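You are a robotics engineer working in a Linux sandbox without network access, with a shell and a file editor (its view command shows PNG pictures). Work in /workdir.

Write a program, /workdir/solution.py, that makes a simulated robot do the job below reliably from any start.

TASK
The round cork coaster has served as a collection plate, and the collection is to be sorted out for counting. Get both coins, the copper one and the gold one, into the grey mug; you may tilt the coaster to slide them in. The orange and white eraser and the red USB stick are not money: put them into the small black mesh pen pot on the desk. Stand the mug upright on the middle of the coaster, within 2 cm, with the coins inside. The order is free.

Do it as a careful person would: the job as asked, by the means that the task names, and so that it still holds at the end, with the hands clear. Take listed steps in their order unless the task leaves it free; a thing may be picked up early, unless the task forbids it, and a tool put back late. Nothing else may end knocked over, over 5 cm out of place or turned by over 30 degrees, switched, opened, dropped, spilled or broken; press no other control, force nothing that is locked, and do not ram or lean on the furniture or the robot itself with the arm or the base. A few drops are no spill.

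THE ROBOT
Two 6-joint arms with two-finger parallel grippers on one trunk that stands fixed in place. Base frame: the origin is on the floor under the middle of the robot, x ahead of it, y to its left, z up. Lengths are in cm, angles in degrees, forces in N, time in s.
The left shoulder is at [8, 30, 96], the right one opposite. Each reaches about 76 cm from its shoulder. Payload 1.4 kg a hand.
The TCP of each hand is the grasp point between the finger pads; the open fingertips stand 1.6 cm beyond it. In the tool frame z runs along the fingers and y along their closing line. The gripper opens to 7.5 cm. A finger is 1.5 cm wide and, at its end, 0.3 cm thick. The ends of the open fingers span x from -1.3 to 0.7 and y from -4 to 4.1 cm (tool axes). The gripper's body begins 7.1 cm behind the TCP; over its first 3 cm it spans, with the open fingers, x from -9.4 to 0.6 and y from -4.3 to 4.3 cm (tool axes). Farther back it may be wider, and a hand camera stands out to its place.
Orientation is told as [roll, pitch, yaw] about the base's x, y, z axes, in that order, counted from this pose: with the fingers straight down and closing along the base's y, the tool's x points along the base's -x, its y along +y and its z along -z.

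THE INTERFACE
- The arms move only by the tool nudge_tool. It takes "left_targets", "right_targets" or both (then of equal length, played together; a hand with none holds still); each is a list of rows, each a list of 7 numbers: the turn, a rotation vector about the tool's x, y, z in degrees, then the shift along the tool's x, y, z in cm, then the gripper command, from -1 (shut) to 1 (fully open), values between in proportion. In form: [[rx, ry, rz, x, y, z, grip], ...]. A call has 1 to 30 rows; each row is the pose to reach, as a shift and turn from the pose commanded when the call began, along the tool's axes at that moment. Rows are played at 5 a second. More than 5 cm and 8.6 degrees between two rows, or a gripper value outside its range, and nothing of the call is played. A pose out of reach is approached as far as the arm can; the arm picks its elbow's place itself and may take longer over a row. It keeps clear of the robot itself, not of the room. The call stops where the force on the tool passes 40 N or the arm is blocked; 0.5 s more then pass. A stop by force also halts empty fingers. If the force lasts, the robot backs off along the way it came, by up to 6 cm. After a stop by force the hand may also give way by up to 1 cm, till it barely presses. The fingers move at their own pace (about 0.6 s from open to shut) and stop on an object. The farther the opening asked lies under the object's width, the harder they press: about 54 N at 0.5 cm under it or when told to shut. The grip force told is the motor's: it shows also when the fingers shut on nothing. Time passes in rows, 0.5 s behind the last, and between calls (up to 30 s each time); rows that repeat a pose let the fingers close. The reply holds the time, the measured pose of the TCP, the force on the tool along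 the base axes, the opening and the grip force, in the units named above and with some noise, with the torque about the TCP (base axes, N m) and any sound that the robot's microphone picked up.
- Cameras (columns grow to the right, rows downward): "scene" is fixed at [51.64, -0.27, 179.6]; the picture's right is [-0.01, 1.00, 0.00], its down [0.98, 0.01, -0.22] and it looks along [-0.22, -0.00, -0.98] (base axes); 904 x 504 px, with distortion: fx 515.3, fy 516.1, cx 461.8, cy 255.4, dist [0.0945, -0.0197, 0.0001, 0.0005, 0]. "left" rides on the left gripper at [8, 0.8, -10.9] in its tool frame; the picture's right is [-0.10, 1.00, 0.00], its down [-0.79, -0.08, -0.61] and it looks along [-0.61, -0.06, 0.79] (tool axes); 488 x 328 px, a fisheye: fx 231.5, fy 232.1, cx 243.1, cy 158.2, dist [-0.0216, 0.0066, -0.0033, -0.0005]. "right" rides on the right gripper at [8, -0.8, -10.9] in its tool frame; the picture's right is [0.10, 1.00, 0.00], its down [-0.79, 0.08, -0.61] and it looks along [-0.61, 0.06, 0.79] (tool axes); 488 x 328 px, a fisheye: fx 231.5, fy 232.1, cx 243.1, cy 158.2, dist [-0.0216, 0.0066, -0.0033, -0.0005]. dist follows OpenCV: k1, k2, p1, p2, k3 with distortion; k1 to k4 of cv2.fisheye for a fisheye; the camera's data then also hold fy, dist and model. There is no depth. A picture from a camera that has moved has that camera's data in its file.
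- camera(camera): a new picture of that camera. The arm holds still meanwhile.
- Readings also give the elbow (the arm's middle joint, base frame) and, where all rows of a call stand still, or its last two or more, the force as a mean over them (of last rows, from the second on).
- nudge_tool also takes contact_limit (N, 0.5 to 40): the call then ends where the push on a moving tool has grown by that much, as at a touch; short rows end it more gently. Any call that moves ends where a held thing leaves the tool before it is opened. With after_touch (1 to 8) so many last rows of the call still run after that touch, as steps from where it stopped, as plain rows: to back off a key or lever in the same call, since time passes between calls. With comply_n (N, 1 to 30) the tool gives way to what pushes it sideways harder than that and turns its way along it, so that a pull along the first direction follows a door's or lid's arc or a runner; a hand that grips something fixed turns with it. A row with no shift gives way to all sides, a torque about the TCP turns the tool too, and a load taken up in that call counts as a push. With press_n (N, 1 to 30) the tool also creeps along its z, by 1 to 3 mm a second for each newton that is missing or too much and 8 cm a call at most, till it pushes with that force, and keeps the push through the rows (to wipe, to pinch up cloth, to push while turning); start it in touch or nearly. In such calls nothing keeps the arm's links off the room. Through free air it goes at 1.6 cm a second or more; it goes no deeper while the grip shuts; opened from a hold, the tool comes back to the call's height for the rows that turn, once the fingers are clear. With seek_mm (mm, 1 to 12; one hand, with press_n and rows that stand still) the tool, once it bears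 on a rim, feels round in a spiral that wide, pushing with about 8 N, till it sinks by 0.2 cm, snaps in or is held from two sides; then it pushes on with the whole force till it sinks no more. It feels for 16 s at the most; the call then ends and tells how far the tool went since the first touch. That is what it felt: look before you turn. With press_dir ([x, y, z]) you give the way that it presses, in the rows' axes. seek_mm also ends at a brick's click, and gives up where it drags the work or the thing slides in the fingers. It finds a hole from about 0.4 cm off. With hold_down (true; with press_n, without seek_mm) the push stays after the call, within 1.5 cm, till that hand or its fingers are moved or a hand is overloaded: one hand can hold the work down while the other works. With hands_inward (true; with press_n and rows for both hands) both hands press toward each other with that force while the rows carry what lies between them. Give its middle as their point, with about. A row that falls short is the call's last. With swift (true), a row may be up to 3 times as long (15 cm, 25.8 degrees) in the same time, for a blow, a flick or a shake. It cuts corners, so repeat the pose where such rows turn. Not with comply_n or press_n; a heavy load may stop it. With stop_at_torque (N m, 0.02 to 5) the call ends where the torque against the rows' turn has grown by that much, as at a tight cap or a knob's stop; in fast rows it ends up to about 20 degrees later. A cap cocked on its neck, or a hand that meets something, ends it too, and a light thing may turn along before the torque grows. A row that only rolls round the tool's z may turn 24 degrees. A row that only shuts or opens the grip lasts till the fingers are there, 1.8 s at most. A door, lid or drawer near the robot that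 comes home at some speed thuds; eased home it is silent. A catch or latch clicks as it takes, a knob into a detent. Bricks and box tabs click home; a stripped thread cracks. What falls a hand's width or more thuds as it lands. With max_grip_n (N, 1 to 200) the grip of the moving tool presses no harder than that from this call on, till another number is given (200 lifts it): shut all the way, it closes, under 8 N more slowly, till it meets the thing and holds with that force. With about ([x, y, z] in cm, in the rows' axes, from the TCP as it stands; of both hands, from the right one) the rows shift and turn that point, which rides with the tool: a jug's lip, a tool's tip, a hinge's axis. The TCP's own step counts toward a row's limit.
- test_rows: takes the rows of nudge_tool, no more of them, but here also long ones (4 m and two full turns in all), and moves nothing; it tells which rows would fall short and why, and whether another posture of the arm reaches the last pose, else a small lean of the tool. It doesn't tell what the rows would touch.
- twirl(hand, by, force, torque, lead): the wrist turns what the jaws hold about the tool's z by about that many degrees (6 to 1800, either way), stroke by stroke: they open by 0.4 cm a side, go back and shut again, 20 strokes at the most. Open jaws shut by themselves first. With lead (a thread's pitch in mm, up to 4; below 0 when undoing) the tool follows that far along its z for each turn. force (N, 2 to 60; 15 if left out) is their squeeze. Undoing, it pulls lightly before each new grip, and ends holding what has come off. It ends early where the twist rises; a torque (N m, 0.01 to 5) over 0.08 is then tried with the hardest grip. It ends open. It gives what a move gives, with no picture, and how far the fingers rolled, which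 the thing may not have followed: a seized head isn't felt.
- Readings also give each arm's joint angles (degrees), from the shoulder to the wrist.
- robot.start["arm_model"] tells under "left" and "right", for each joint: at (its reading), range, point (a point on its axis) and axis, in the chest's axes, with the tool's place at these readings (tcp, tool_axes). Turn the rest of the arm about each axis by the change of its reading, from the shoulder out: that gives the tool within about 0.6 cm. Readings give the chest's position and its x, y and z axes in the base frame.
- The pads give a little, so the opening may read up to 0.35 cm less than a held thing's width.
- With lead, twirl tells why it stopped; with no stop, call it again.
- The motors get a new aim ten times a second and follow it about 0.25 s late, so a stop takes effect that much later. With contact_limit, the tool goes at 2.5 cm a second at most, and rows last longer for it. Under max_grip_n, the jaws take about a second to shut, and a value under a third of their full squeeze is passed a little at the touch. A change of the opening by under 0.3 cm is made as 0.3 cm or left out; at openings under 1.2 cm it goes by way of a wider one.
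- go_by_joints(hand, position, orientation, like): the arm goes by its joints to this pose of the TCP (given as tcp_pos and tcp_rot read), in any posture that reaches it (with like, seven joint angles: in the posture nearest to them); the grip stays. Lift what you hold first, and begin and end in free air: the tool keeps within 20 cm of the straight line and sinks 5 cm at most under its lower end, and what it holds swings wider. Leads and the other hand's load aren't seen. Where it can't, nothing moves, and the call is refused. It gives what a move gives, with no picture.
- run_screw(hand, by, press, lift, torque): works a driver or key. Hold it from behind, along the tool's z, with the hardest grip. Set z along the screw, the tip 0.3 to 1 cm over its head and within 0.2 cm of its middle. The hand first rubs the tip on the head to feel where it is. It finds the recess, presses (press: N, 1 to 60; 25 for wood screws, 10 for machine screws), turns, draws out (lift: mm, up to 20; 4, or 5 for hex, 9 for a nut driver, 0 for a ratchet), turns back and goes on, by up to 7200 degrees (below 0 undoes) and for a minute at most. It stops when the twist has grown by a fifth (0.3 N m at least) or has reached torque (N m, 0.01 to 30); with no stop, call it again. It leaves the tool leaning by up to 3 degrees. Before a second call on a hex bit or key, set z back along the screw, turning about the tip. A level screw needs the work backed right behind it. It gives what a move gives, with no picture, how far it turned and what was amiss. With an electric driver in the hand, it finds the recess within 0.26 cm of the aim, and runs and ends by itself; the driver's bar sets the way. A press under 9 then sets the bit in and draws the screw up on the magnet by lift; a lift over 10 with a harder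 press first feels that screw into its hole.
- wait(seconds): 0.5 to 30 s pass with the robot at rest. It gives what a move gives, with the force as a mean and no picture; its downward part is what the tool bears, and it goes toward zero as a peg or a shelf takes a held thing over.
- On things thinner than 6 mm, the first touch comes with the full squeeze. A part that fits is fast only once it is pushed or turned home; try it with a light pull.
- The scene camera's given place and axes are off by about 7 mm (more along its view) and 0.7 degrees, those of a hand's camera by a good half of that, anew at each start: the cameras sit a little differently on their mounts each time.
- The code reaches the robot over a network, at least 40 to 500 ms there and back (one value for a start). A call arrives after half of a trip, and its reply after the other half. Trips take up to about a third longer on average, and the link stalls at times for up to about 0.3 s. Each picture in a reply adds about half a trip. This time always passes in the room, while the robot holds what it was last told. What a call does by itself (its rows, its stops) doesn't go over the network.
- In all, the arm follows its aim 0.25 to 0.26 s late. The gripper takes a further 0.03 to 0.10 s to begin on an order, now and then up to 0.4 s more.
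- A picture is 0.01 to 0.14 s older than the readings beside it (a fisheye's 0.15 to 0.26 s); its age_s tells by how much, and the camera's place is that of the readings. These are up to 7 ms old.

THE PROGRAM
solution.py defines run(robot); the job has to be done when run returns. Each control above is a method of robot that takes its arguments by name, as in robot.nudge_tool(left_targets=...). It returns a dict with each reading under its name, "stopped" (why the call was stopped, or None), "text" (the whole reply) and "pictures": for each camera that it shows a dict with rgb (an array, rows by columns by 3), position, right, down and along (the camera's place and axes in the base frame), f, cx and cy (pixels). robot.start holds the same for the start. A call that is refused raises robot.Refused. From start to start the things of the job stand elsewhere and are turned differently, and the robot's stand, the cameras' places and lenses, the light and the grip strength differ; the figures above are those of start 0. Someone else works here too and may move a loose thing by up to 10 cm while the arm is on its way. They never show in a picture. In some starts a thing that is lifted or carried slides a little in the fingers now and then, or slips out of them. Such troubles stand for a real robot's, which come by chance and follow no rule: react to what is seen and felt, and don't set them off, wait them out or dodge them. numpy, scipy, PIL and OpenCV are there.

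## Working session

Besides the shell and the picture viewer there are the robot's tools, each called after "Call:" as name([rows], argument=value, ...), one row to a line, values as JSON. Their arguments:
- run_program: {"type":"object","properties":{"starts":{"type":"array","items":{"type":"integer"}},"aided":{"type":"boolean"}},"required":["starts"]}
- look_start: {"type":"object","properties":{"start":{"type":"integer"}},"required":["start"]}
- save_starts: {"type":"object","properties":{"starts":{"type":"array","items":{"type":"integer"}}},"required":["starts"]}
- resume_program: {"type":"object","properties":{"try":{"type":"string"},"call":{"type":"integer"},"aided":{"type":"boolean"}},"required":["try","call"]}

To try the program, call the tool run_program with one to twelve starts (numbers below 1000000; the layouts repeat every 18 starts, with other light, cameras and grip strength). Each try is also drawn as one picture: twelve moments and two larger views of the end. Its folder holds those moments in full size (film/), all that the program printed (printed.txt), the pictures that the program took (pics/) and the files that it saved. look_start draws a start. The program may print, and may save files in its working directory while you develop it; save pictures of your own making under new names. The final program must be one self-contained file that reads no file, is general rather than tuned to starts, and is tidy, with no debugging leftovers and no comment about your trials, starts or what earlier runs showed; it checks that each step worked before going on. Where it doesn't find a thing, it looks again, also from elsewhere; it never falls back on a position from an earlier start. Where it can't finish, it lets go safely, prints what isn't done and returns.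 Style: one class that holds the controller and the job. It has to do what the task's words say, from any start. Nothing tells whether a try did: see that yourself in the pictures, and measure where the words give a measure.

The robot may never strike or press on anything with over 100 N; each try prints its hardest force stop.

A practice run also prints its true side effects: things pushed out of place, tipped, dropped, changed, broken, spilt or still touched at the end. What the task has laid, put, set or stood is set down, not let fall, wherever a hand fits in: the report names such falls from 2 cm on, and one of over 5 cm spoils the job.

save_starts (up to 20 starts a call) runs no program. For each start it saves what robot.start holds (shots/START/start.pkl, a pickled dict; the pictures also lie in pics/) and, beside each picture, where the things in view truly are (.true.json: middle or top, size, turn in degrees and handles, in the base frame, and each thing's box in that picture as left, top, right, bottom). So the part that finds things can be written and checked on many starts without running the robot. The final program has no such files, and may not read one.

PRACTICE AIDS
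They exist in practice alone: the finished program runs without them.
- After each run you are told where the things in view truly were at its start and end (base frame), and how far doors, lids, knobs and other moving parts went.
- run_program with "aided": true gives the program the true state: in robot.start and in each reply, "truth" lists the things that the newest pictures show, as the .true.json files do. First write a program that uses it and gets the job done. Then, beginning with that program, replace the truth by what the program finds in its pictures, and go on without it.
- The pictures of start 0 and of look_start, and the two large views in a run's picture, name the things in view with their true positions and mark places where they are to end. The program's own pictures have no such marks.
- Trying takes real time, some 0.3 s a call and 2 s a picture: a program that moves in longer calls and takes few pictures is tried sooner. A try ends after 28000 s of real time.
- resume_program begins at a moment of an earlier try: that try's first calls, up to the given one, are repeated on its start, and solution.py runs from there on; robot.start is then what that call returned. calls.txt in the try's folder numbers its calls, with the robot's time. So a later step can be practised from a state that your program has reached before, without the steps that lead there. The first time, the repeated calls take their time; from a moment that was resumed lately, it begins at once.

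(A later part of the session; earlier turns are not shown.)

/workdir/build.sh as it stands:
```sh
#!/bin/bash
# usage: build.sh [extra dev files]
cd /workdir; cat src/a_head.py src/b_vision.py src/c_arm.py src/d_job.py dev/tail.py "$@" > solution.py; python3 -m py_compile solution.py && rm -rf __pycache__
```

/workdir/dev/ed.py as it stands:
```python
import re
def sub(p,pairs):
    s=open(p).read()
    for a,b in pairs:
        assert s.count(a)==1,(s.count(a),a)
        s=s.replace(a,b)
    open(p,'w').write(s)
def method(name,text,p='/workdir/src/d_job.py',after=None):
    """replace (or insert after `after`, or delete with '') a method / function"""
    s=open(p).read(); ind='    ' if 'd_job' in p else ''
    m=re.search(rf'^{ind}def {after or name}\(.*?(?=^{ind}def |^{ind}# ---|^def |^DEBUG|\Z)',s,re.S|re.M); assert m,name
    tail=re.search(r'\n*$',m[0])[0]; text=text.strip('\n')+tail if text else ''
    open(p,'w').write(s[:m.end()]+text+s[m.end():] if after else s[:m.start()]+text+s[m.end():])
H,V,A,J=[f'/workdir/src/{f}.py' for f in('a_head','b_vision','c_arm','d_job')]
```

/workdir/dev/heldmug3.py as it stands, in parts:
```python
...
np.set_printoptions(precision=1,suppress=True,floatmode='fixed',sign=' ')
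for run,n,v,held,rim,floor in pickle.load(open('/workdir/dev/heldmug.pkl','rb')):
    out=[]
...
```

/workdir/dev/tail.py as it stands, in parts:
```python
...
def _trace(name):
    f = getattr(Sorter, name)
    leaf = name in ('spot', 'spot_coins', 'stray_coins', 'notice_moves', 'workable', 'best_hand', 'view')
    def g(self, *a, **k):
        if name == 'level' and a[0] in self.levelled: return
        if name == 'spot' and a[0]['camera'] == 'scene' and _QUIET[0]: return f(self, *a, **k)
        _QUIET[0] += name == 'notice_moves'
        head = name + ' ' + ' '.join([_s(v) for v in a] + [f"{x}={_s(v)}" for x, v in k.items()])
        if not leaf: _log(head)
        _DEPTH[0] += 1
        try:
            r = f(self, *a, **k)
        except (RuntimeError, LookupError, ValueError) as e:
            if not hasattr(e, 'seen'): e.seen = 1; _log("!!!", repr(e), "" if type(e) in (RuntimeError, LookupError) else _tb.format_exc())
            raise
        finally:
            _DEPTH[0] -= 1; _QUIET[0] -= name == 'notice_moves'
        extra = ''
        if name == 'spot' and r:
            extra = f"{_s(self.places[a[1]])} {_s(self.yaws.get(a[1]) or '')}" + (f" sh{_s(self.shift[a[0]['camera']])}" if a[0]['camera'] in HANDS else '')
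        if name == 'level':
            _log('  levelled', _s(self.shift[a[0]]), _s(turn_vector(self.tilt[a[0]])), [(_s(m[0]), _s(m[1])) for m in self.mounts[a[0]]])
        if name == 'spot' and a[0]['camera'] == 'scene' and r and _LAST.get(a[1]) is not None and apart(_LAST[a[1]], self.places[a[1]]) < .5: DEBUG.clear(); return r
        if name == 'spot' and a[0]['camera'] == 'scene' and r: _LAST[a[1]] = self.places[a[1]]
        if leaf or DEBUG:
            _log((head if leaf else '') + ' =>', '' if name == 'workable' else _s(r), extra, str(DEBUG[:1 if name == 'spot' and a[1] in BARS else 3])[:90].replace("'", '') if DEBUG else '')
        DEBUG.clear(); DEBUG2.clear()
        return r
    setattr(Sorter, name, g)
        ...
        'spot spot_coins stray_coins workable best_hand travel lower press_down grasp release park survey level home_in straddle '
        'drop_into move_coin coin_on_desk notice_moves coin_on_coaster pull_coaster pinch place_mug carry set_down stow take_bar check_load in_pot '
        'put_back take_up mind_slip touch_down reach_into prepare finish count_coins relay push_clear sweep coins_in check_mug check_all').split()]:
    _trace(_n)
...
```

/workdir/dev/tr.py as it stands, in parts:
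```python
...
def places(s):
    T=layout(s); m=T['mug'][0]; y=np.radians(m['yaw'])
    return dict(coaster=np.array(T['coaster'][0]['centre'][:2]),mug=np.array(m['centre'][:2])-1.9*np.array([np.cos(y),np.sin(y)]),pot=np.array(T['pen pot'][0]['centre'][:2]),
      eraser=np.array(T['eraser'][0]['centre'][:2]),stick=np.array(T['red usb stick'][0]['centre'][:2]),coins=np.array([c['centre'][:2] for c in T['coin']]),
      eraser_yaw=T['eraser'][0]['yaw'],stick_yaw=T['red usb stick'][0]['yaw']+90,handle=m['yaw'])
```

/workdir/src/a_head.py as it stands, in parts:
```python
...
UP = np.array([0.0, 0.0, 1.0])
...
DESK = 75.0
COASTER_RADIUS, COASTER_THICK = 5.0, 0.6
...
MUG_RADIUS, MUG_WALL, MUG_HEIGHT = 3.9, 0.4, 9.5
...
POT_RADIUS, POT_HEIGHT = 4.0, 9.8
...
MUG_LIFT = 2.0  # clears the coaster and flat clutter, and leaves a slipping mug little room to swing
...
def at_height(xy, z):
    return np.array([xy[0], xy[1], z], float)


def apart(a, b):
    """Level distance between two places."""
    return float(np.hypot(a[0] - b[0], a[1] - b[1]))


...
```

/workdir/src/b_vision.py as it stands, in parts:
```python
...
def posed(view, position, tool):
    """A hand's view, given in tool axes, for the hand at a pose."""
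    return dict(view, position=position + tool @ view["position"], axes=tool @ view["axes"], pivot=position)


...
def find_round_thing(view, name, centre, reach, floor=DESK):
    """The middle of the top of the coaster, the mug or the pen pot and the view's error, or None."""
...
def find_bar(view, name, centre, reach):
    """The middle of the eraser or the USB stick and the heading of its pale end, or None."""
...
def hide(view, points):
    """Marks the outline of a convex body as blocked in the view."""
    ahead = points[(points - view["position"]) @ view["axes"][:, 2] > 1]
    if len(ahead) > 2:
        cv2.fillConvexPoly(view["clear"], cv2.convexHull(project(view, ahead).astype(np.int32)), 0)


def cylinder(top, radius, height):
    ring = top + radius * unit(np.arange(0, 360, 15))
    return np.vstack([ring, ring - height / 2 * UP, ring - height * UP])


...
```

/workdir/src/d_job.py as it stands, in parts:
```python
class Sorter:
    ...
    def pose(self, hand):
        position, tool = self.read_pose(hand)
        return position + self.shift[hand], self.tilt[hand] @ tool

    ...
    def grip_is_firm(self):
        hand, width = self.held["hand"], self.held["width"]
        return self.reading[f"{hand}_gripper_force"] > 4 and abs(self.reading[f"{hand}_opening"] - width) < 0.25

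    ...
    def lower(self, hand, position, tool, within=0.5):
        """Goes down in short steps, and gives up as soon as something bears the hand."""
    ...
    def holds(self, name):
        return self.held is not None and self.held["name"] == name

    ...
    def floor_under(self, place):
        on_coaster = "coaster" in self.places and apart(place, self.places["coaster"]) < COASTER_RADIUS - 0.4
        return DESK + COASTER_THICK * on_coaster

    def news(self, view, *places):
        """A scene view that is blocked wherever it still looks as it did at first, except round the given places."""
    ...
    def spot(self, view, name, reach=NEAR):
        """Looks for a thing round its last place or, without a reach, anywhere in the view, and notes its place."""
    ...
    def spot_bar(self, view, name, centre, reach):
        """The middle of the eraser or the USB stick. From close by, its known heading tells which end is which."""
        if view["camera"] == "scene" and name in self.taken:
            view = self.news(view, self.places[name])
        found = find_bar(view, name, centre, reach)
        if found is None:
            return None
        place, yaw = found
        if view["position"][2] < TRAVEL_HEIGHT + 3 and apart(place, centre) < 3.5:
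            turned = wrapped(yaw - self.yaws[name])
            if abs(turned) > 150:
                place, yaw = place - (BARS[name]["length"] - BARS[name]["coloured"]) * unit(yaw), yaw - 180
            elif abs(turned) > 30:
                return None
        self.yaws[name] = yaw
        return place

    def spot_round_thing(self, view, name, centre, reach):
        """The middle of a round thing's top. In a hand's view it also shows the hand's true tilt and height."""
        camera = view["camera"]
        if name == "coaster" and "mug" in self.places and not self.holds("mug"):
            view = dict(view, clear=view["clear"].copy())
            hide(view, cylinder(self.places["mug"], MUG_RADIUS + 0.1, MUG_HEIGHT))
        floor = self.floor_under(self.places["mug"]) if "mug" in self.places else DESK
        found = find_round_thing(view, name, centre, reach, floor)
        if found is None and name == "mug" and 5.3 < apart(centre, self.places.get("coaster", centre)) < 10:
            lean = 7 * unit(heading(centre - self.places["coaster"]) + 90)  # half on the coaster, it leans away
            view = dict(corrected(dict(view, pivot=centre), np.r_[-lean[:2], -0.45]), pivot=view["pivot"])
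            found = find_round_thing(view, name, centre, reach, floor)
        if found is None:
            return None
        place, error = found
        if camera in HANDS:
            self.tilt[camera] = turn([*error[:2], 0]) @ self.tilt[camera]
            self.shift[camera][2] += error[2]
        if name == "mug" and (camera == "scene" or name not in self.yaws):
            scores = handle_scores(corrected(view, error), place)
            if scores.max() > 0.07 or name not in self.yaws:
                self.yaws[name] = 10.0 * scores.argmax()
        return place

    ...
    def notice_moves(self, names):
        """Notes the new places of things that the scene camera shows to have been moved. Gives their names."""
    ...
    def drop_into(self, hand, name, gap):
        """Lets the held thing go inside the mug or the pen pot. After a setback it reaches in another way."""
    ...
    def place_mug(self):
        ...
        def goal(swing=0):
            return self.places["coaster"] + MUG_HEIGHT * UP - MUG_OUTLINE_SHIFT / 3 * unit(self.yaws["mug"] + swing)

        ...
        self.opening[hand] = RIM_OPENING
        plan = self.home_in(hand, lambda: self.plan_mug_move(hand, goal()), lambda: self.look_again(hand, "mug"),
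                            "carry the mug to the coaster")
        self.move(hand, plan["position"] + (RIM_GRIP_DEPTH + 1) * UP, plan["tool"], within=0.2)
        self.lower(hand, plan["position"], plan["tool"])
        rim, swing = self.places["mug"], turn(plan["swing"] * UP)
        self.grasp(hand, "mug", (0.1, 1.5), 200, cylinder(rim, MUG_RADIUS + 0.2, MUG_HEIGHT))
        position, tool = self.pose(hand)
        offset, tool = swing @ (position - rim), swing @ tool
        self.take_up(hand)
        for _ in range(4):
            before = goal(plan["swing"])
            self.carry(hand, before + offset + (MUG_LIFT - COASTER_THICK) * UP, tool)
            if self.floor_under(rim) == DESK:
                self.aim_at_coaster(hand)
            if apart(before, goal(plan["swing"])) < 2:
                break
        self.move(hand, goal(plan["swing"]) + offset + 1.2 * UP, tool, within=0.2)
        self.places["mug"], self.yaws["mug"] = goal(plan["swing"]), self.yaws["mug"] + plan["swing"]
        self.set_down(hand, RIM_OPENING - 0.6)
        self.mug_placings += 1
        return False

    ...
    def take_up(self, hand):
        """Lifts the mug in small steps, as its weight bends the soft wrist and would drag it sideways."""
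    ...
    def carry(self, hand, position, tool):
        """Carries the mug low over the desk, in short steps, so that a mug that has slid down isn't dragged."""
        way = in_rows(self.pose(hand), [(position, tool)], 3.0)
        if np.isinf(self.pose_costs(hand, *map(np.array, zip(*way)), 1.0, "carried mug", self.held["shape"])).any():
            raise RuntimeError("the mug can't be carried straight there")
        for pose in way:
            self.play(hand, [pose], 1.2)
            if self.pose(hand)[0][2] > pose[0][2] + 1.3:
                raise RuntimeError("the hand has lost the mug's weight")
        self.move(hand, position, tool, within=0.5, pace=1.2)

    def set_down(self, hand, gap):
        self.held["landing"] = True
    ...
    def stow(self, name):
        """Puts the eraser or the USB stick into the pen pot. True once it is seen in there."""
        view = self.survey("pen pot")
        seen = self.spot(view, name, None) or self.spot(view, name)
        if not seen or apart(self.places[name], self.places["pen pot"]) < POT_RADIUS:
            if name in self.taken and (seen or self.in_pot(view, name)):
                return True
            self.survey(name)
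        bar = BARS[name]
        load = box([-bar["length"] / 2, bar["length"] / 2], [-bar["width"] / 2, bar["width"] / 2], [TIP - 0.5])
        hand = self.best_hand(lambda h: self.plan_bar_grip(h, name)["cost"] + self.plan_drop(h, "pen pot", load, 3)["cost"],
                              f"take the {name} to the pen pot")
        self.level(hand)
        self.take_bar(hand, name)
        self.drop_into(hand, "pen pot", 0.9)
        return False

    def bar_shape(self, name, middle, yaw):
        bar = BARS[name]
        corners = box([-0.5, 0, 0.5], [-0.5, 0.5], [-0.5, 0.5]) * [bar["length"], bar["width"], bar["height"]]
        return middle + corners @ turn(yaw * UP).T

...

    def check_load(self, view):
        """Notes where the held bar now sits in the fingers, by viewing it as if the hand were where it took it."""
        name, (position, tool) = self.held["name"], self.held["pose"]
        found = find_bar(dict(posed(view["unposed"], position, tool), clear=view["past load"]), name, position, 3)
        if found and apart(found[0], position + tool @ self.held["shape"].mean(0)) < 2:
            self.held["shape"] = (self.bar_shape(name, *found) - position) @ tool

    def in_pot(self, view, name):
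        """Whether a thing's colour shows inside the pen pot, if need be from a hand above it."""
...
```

```bash
cd /workdir && cp -r src dev/src_019 && cat > /tmp/e.py <<'EOF'
import sys; sys.path.insert(0,'/workdir/dev')
from ed import *
sub(J,[('abs(self.reading[f"{hand}_opening"] - width) < 0.25','abs(self.reading[f"{hand}_opening"] - width) < 0.06'),
('''        if view["camera"] == "scene" and name in self.taken:
            view = self.news(view, self.places[name])
        found = find_bar(view, name, centre, reach)
''','''        if view["camera"] == "scene" and name in self.taken:
            view = self.news(view, self.places[name])
        found = find_bar(self.without(view, "mug", "coaster"), name, centre, reach)
'''),
('''        if name == "coaster" and "mug" in self.places and not self.holds("mug"):
            view = dict(view, clear=view["clear"].copy())
            hide(view, cylinder(self.places["mug"], MUG_RADIUS + 0.1, MUG_HEIGHT))
''','''        if name == "coaster" and not self.holds("mug"):
            view = self.without(view, "mug")
'''),
('''        offset, tool = swing @ (position - rim), swing @ tool
        self.take_up(hand)
        for _ in range(4):
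            before = goal(plan["swing"])
            self.carry(hand, before + offset + (MUG_LIFT - COASTER_THICK) * UP, tool)
            if self.floor_under(rim) == DESK:
                self.aim_at_coaster(hand)
            if apart(before, goal(plan["swing"])) < 2:
                break
''','''        offset, tool = swing @ (position - rim), swing @ tool
        self.take_up(hand)
        for _ in range(4):
            before = goal(plan["swing"])
            self.carry(hand, before + offset + (MUG_LIFT - COASTER_THICK) * UP, tool)
            view = self.view(hand)
            offset = swing @ (position - self.held_rim(view))
            if self.floor_under(rim) == DESK:
                self.aim_at_coaster(view)
            if apart(before, goal(plan["swing"])) < 2:
                break
'''),
('''                raise RuntimeError("the hand has lost the mug's weight")
''','''                raise RuntimeError("the hand has lost the mug's weight")
            if 3 < apart(pose[0], position) < COASTER_RADIUS + MUG_RADIUS + 2.5:
                self.held_rim(self.view(hand))
'''),
('''        seen = self.spot(view, name, None) or self.spot(view, name)
        if not seen or apart(self.places[name], self.places["pen pot"]) < POT_RADIUS:
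''','''        seen = (not self.is_at_pot(name) and self.spot(view, name, None)) or self.spot(view, name)
        if not seen or self.is_at_pot(name):
'''),
('''        self.drop_into(hand, "pen pot", 0.9)
        return False
''','''        self.drop_into(hand, "pen pot", 0.9)
        self.places[name] = at_height(self.places["pen pot"], DESK)
        return False

    def is_at_pot(self, name):
        return name in self.places and apart(self.places[name], self.places["pen pot"]) < POT_RADIUS
'''),
])
method('without','''
    def without(self, view, *names):
        """The view, blocked where it shows the mug or the coaster."""
        view = dict(view, clear=view["clear"].copy())
        for name, radius, height in (("mug", MUG_RADIUS + 0.1, MUG_HEIGHT), ("coaster", COASTER_RADIUS, 0)):
            if name in names and name in self.places:
                hide(view, cylinder(self.places[name], radius, height))
        return view

    def load_view(self, view):
        """A hand's view of what it holds, as if the hand were still where it took that."""
        return dict(posed(view["unposed"], *self.held["pose"]), clear=view["past load"])
''',after='news')
method('aim_at_coaster','''
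    def held_rim(self, view):
        """Where the rim of the held mug truly was when it was taken. A mug that hangs low would push the coaster."""
        rim = self.places["mug"]
        found = find_round_thing(dict(self.load_view(view), doubt=(8, 1.2)), "mug", rim, 2, self.floor_under(rim))
        if found is None or found[1][2] > 0.75:
            raise RuntimeError("the mug has slid down in the fingers")
        return at_height(found[0], rim[2]) if apart(found[0], rim) < 1.2 else rim

    def aim_at_coaster(self, view):
        """Looks for the coaster past the held mug. That view and the one of the mug count alike for the hand's shift."""
        hand = view["camera"]
        shift = self.shift[hand].copy()
        if not self.spot(view, "coaster"):
            self.notice_moves({"coaster"})
        self.shift[hand][:2] = (self.shift[hand][:2] + shift[:2]) / 2
''')
method('check_load','''
    def check_load(self, view):
        """Notes where the held bar now sits in the fingers."""
        name, (position, tool) = self.held["name"], self.held["pose"]
        found = find_bar(self.load_view(view), name, position, 3)
        if found and apart(found[0], position + tool @ self.held["shape"].mean(0)) < 2:
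            self.held["shape"] = (self.bar_shape(name, *found) - position) @ tool
''')
sub('/workdir/dev/tail.py',[("'put_back take_up mind_slip","'put_back held_rim take_up mind_slip"),("leaf = name in ('spot',","leaf = name in ('held_rim', 'spot',")])
EOF
python3 /tmp/e.py && ./build.sh && python3 - <<'EOF'
import json,glob,numpy as np
for n in range(18):
    f=glob.glob(f'/workdir/shots/{n}/pics/*scene*.true.json')[0]; T=json.load(open(f))
    T=T if isinstance(T,list) else T.get('things',T)
    P={t['name']:np.array(t.get('middle') or t.get('top'))[:2] for t in T if (t.get('middle') or t.get('top'))}
    g=lambda k:[v for a,v in P.items() if k in a.lower()][0]
    try: print(n,[round(float(np.linalg.norm(g(a)-g(b))),1) for a in('eraser','usb') for b in('coaster','mug')])
    except Exception as e: print(n,list(P))
EOF
```

```text
0 ['coaster']
1 ['coaster']
2 ['coaster']
3 ['coaster']
4 ['coaster']
5 ['coaster']
6 ['coaster']
7 ['coaster']
8 ['coaster']
9 ['coaster']
10 ['coaster']
11 ['coaster']
12 ['coaster']
13 ['coaster']
14 ['coaster']
15 ['coaster']
16 ['coaster']
17 ['coaster']
```

```bash
cd /workdir && f=$(ls shots/0/pics/*scene*.true.json); python3 -c "
import json;print(json.dumps(json.load(open('$f')))[:1500])"; cat dev/vs.py | head -40
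```

```text
{"time_s": 0.0, "things": [{"name": "coin", "centre": [26.4, 18.8, 75.7], "size": [2.4, 2.4, 0.2], "yaw": 102.0, "tilt": 0, "foot_top_z": [75.6, 75.8], "box": [552, 237, 564, 248]}, {"name": "mug", "centre": [39.4, -7.4, 79.7], "size": [11.6, 7.8, 9.5], "yaw": -45.0, "tilt": 0, "foot_top_z": [75.0, 84.5], "handles": [[43.2, -11.2, 80.5]], "box": [404, 270, 455, 322]}, {"name": "coin", "centre": [25.5, 22.7, 75.7], "size": [2.4, 2.4, 0.2], "yaw": 102.0, "tilt": 0, "foot_top_z": [75.6, 75.8], "box": [570, 233, 582, 245]}, {"name": "eraser", "centre": [58.2, -8.7, 75.6], "size": [6.2, 2.2, 1.2], "yaw": -150.0, "tilt": 0, "foot_top_z": [75.0, 76.2], "box": [407, 383, 432, 417]}, {"name": "pen pot", "centre": [58.1, -23.3, 79.9], "size": [8.0, 8.0, 9.8], "yaw": -119.0, "tilt": 0, "foot_top_z": [75.0, 84.8], "box": [309, 376, 366, 426]}, {"name": "red usb stick", "centre": [45.9, -15.6, 75.4], "size": [0.8, 1.8, 4.2], "yaw": 143.0, "tilt": 90, "foot_top_z": [75.0, 75.8], "box": [377, 326, 403, 347]}, {"name": "coaster", "top": [25.5, 20.6, 75.6], "size": [8.0, 8.0], "yaw": 102.0}, {"name": "buckle watch strap", "centre": [39.2, 27.7, 75.2], "moves": "turns", "axis": [-0.68, -0.73, 0.0], "pivot": [41.4, 25.6, 75.2], "now": 0.9, "shut_open": [-20.0, 75.0], "box": [589, 289, 612, 320]}, {"name": "smart watch", "centre": [43.1, 24.0, 75.5], "size": [3.7, 4.3, 1.0], "yaw": 47.0, "tilt": 0, "foot_top_z": [75.0, 76.0], "box": [572, 311, 599, 339]}, {"name": "blue phone", "centre": [29.5, 
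# scene detector test on saved starts, with the arm masks
import sys; sys.path.insert(0,'/workdir/dev')
from pl import *
D={}
for s in range(54):
    S=setup(s); P=dict(S.places); Y=dict(S.yaws); v=S.view('scene'); off=find_round_thing(v,'coaster',P['coaster'],5)[0]-P['coaster']; o=[]
    for n in BARS:
        DEBUG.clear(); r=find_bar(v,n,WORK_MIDDLE,WORK_REACH)
        me=min([d[0] for d in DEBUG if apart(d[1],P[n])<=4.5],default=9); oth=min([d for d in DEBUG if apart(d[1],P[n])>4.5],default=(9,0))
        D.setdefault(n,[]).append((me,oth[0]))
        if me>.8 or oth[0]<1.15: print(s,n,me,oth)
    for n in ('coaster','mug','pen pot'):
        sc,pts=round_thing_scores(v,n,WORK_MIDDLE,WORK_REACH,DESK); d=np.linalg.norm((pts-P[n]-off)[...,:2],axis=-1)
        me,oth,near=sc[d<3].max(),sc[d>9].max(),sc[(d>3)&(d<13)].max()
        D.setdefault(n,[]).append((me,oth,near))
        if me<.55 or oth>.4 and n!='mug' or oth>.62: print(s,n,round(me,2),round(oth,2),pts[d>9][sc[d>9].argmax()].round())
for n in D: print(n,np.percentile(D[n],[0,5,50,95,100],axis=0).round(2).T.tolist())
```

```bash
cd /workdir && python3 - <<'EOF'
import json,glob,numpy as np
for n in range(18):
    f=glob.glob(f'/workdir/shots/{n}/pics/*scene*.true.json')[0]; T=json.load(open(f))['things']
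    P={t['name']:np.array(t.get('centre') or t.get('top'))[:2] for t in T if (t.get('centre') or t.get('top'))}
    g=lambda k:[v for a,v in P.items() if k in a.lower()][0]
    try: print(n,[round(float(np.linalg.norm(g(a)-g(b))),1) for a in('eraser','usb') for b in('coaster','mug')], g('coaster'),g('mug'),g('pen pot'))
    except Exception as e: print(n,list(P))
EOF
```

```text
0 [43.9, 18.8, 41.6, 10.5] [25.5 20.6] [39.4 -7.4] [ 58.1 -23.3]
1 [36.7, 14.4, 39.6, 13.7] [26.2 20.1] [43.9  0.5] [ 60.2 -22.7]
2 [29.0, 14.2, 31.2, 10.3] [47.8 22.7] [45.7  1.8] [ 50.1 -20.5]
3 [28.1, 9.8, 32.9, 18.9] [24.  2.] [41.2 -4.3] [ 61.9 -24.1]
4 [32.7, 16.0, 27.7, 12.1] [31.7 15.3] [44.8  3.6] [ 56.5 -11.7]
5 [28.9, 15.6, 31.7, 12.0] [27.4 10.2] [39.1 -5.7] [ 60.8 -20.1]
6 [43.8, 18.4, 43.6, 14.8] [25.2 22.8] [39.  -2.5] [ 59.8 -20. ]
7 [32.9, 24.7, 27.9, 26.6] [26.8 -2.3] [38.7  3. ] [ 59.3 -28.9]
8 [26.1, 14.3, 24.1, 11.0] [35.8  0.8] [46.5 -8.5] [ 61.9 -30.1]
9 [53.8, 30.8, 41.6, 24.6] [24. -7.] [ 35.4 -28.2] [ 30.9 -50.2]
10 [36.6, 17.1, 34.9, 14.4] [28.6 14.7] [43.3 -1.4] [ 53.2 -21.8]
11 [35.3, 15.6, 40.0, 19.6] [24.5 23.8] [37.8  7.1] [ 56.7 -11.3]
12 [24.8, 11.4, 20.6, 13.4] [33.4  6.5] [47.6  0.4] [ 61.4 -14.4]
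13 [28.1, 16.2, 33.4, 13.5] [25.8 11.1] [36.9 -5.5] [ 61.4 -12.7]
14 [34.2, 15.4, 40.7, 18.0] [21.8 10.8] [40.4 -3.5] [ 63.2 -25.6]
15 [24.4, 13.9, 21.6, 19.8] [27.8 -3.2] [39.9  0.5] [ 53.2 -24.5]
16 [33.4, 15.6, 33.8, 15.8] [25.8 10.3] [39.1 -3.6] [ 57.3 -18.8]
17 [38.0, 21.3, 40.5, 18.2] [31.8 17.4] [40.2 -3.4] [ 62.9 -21.8]
```

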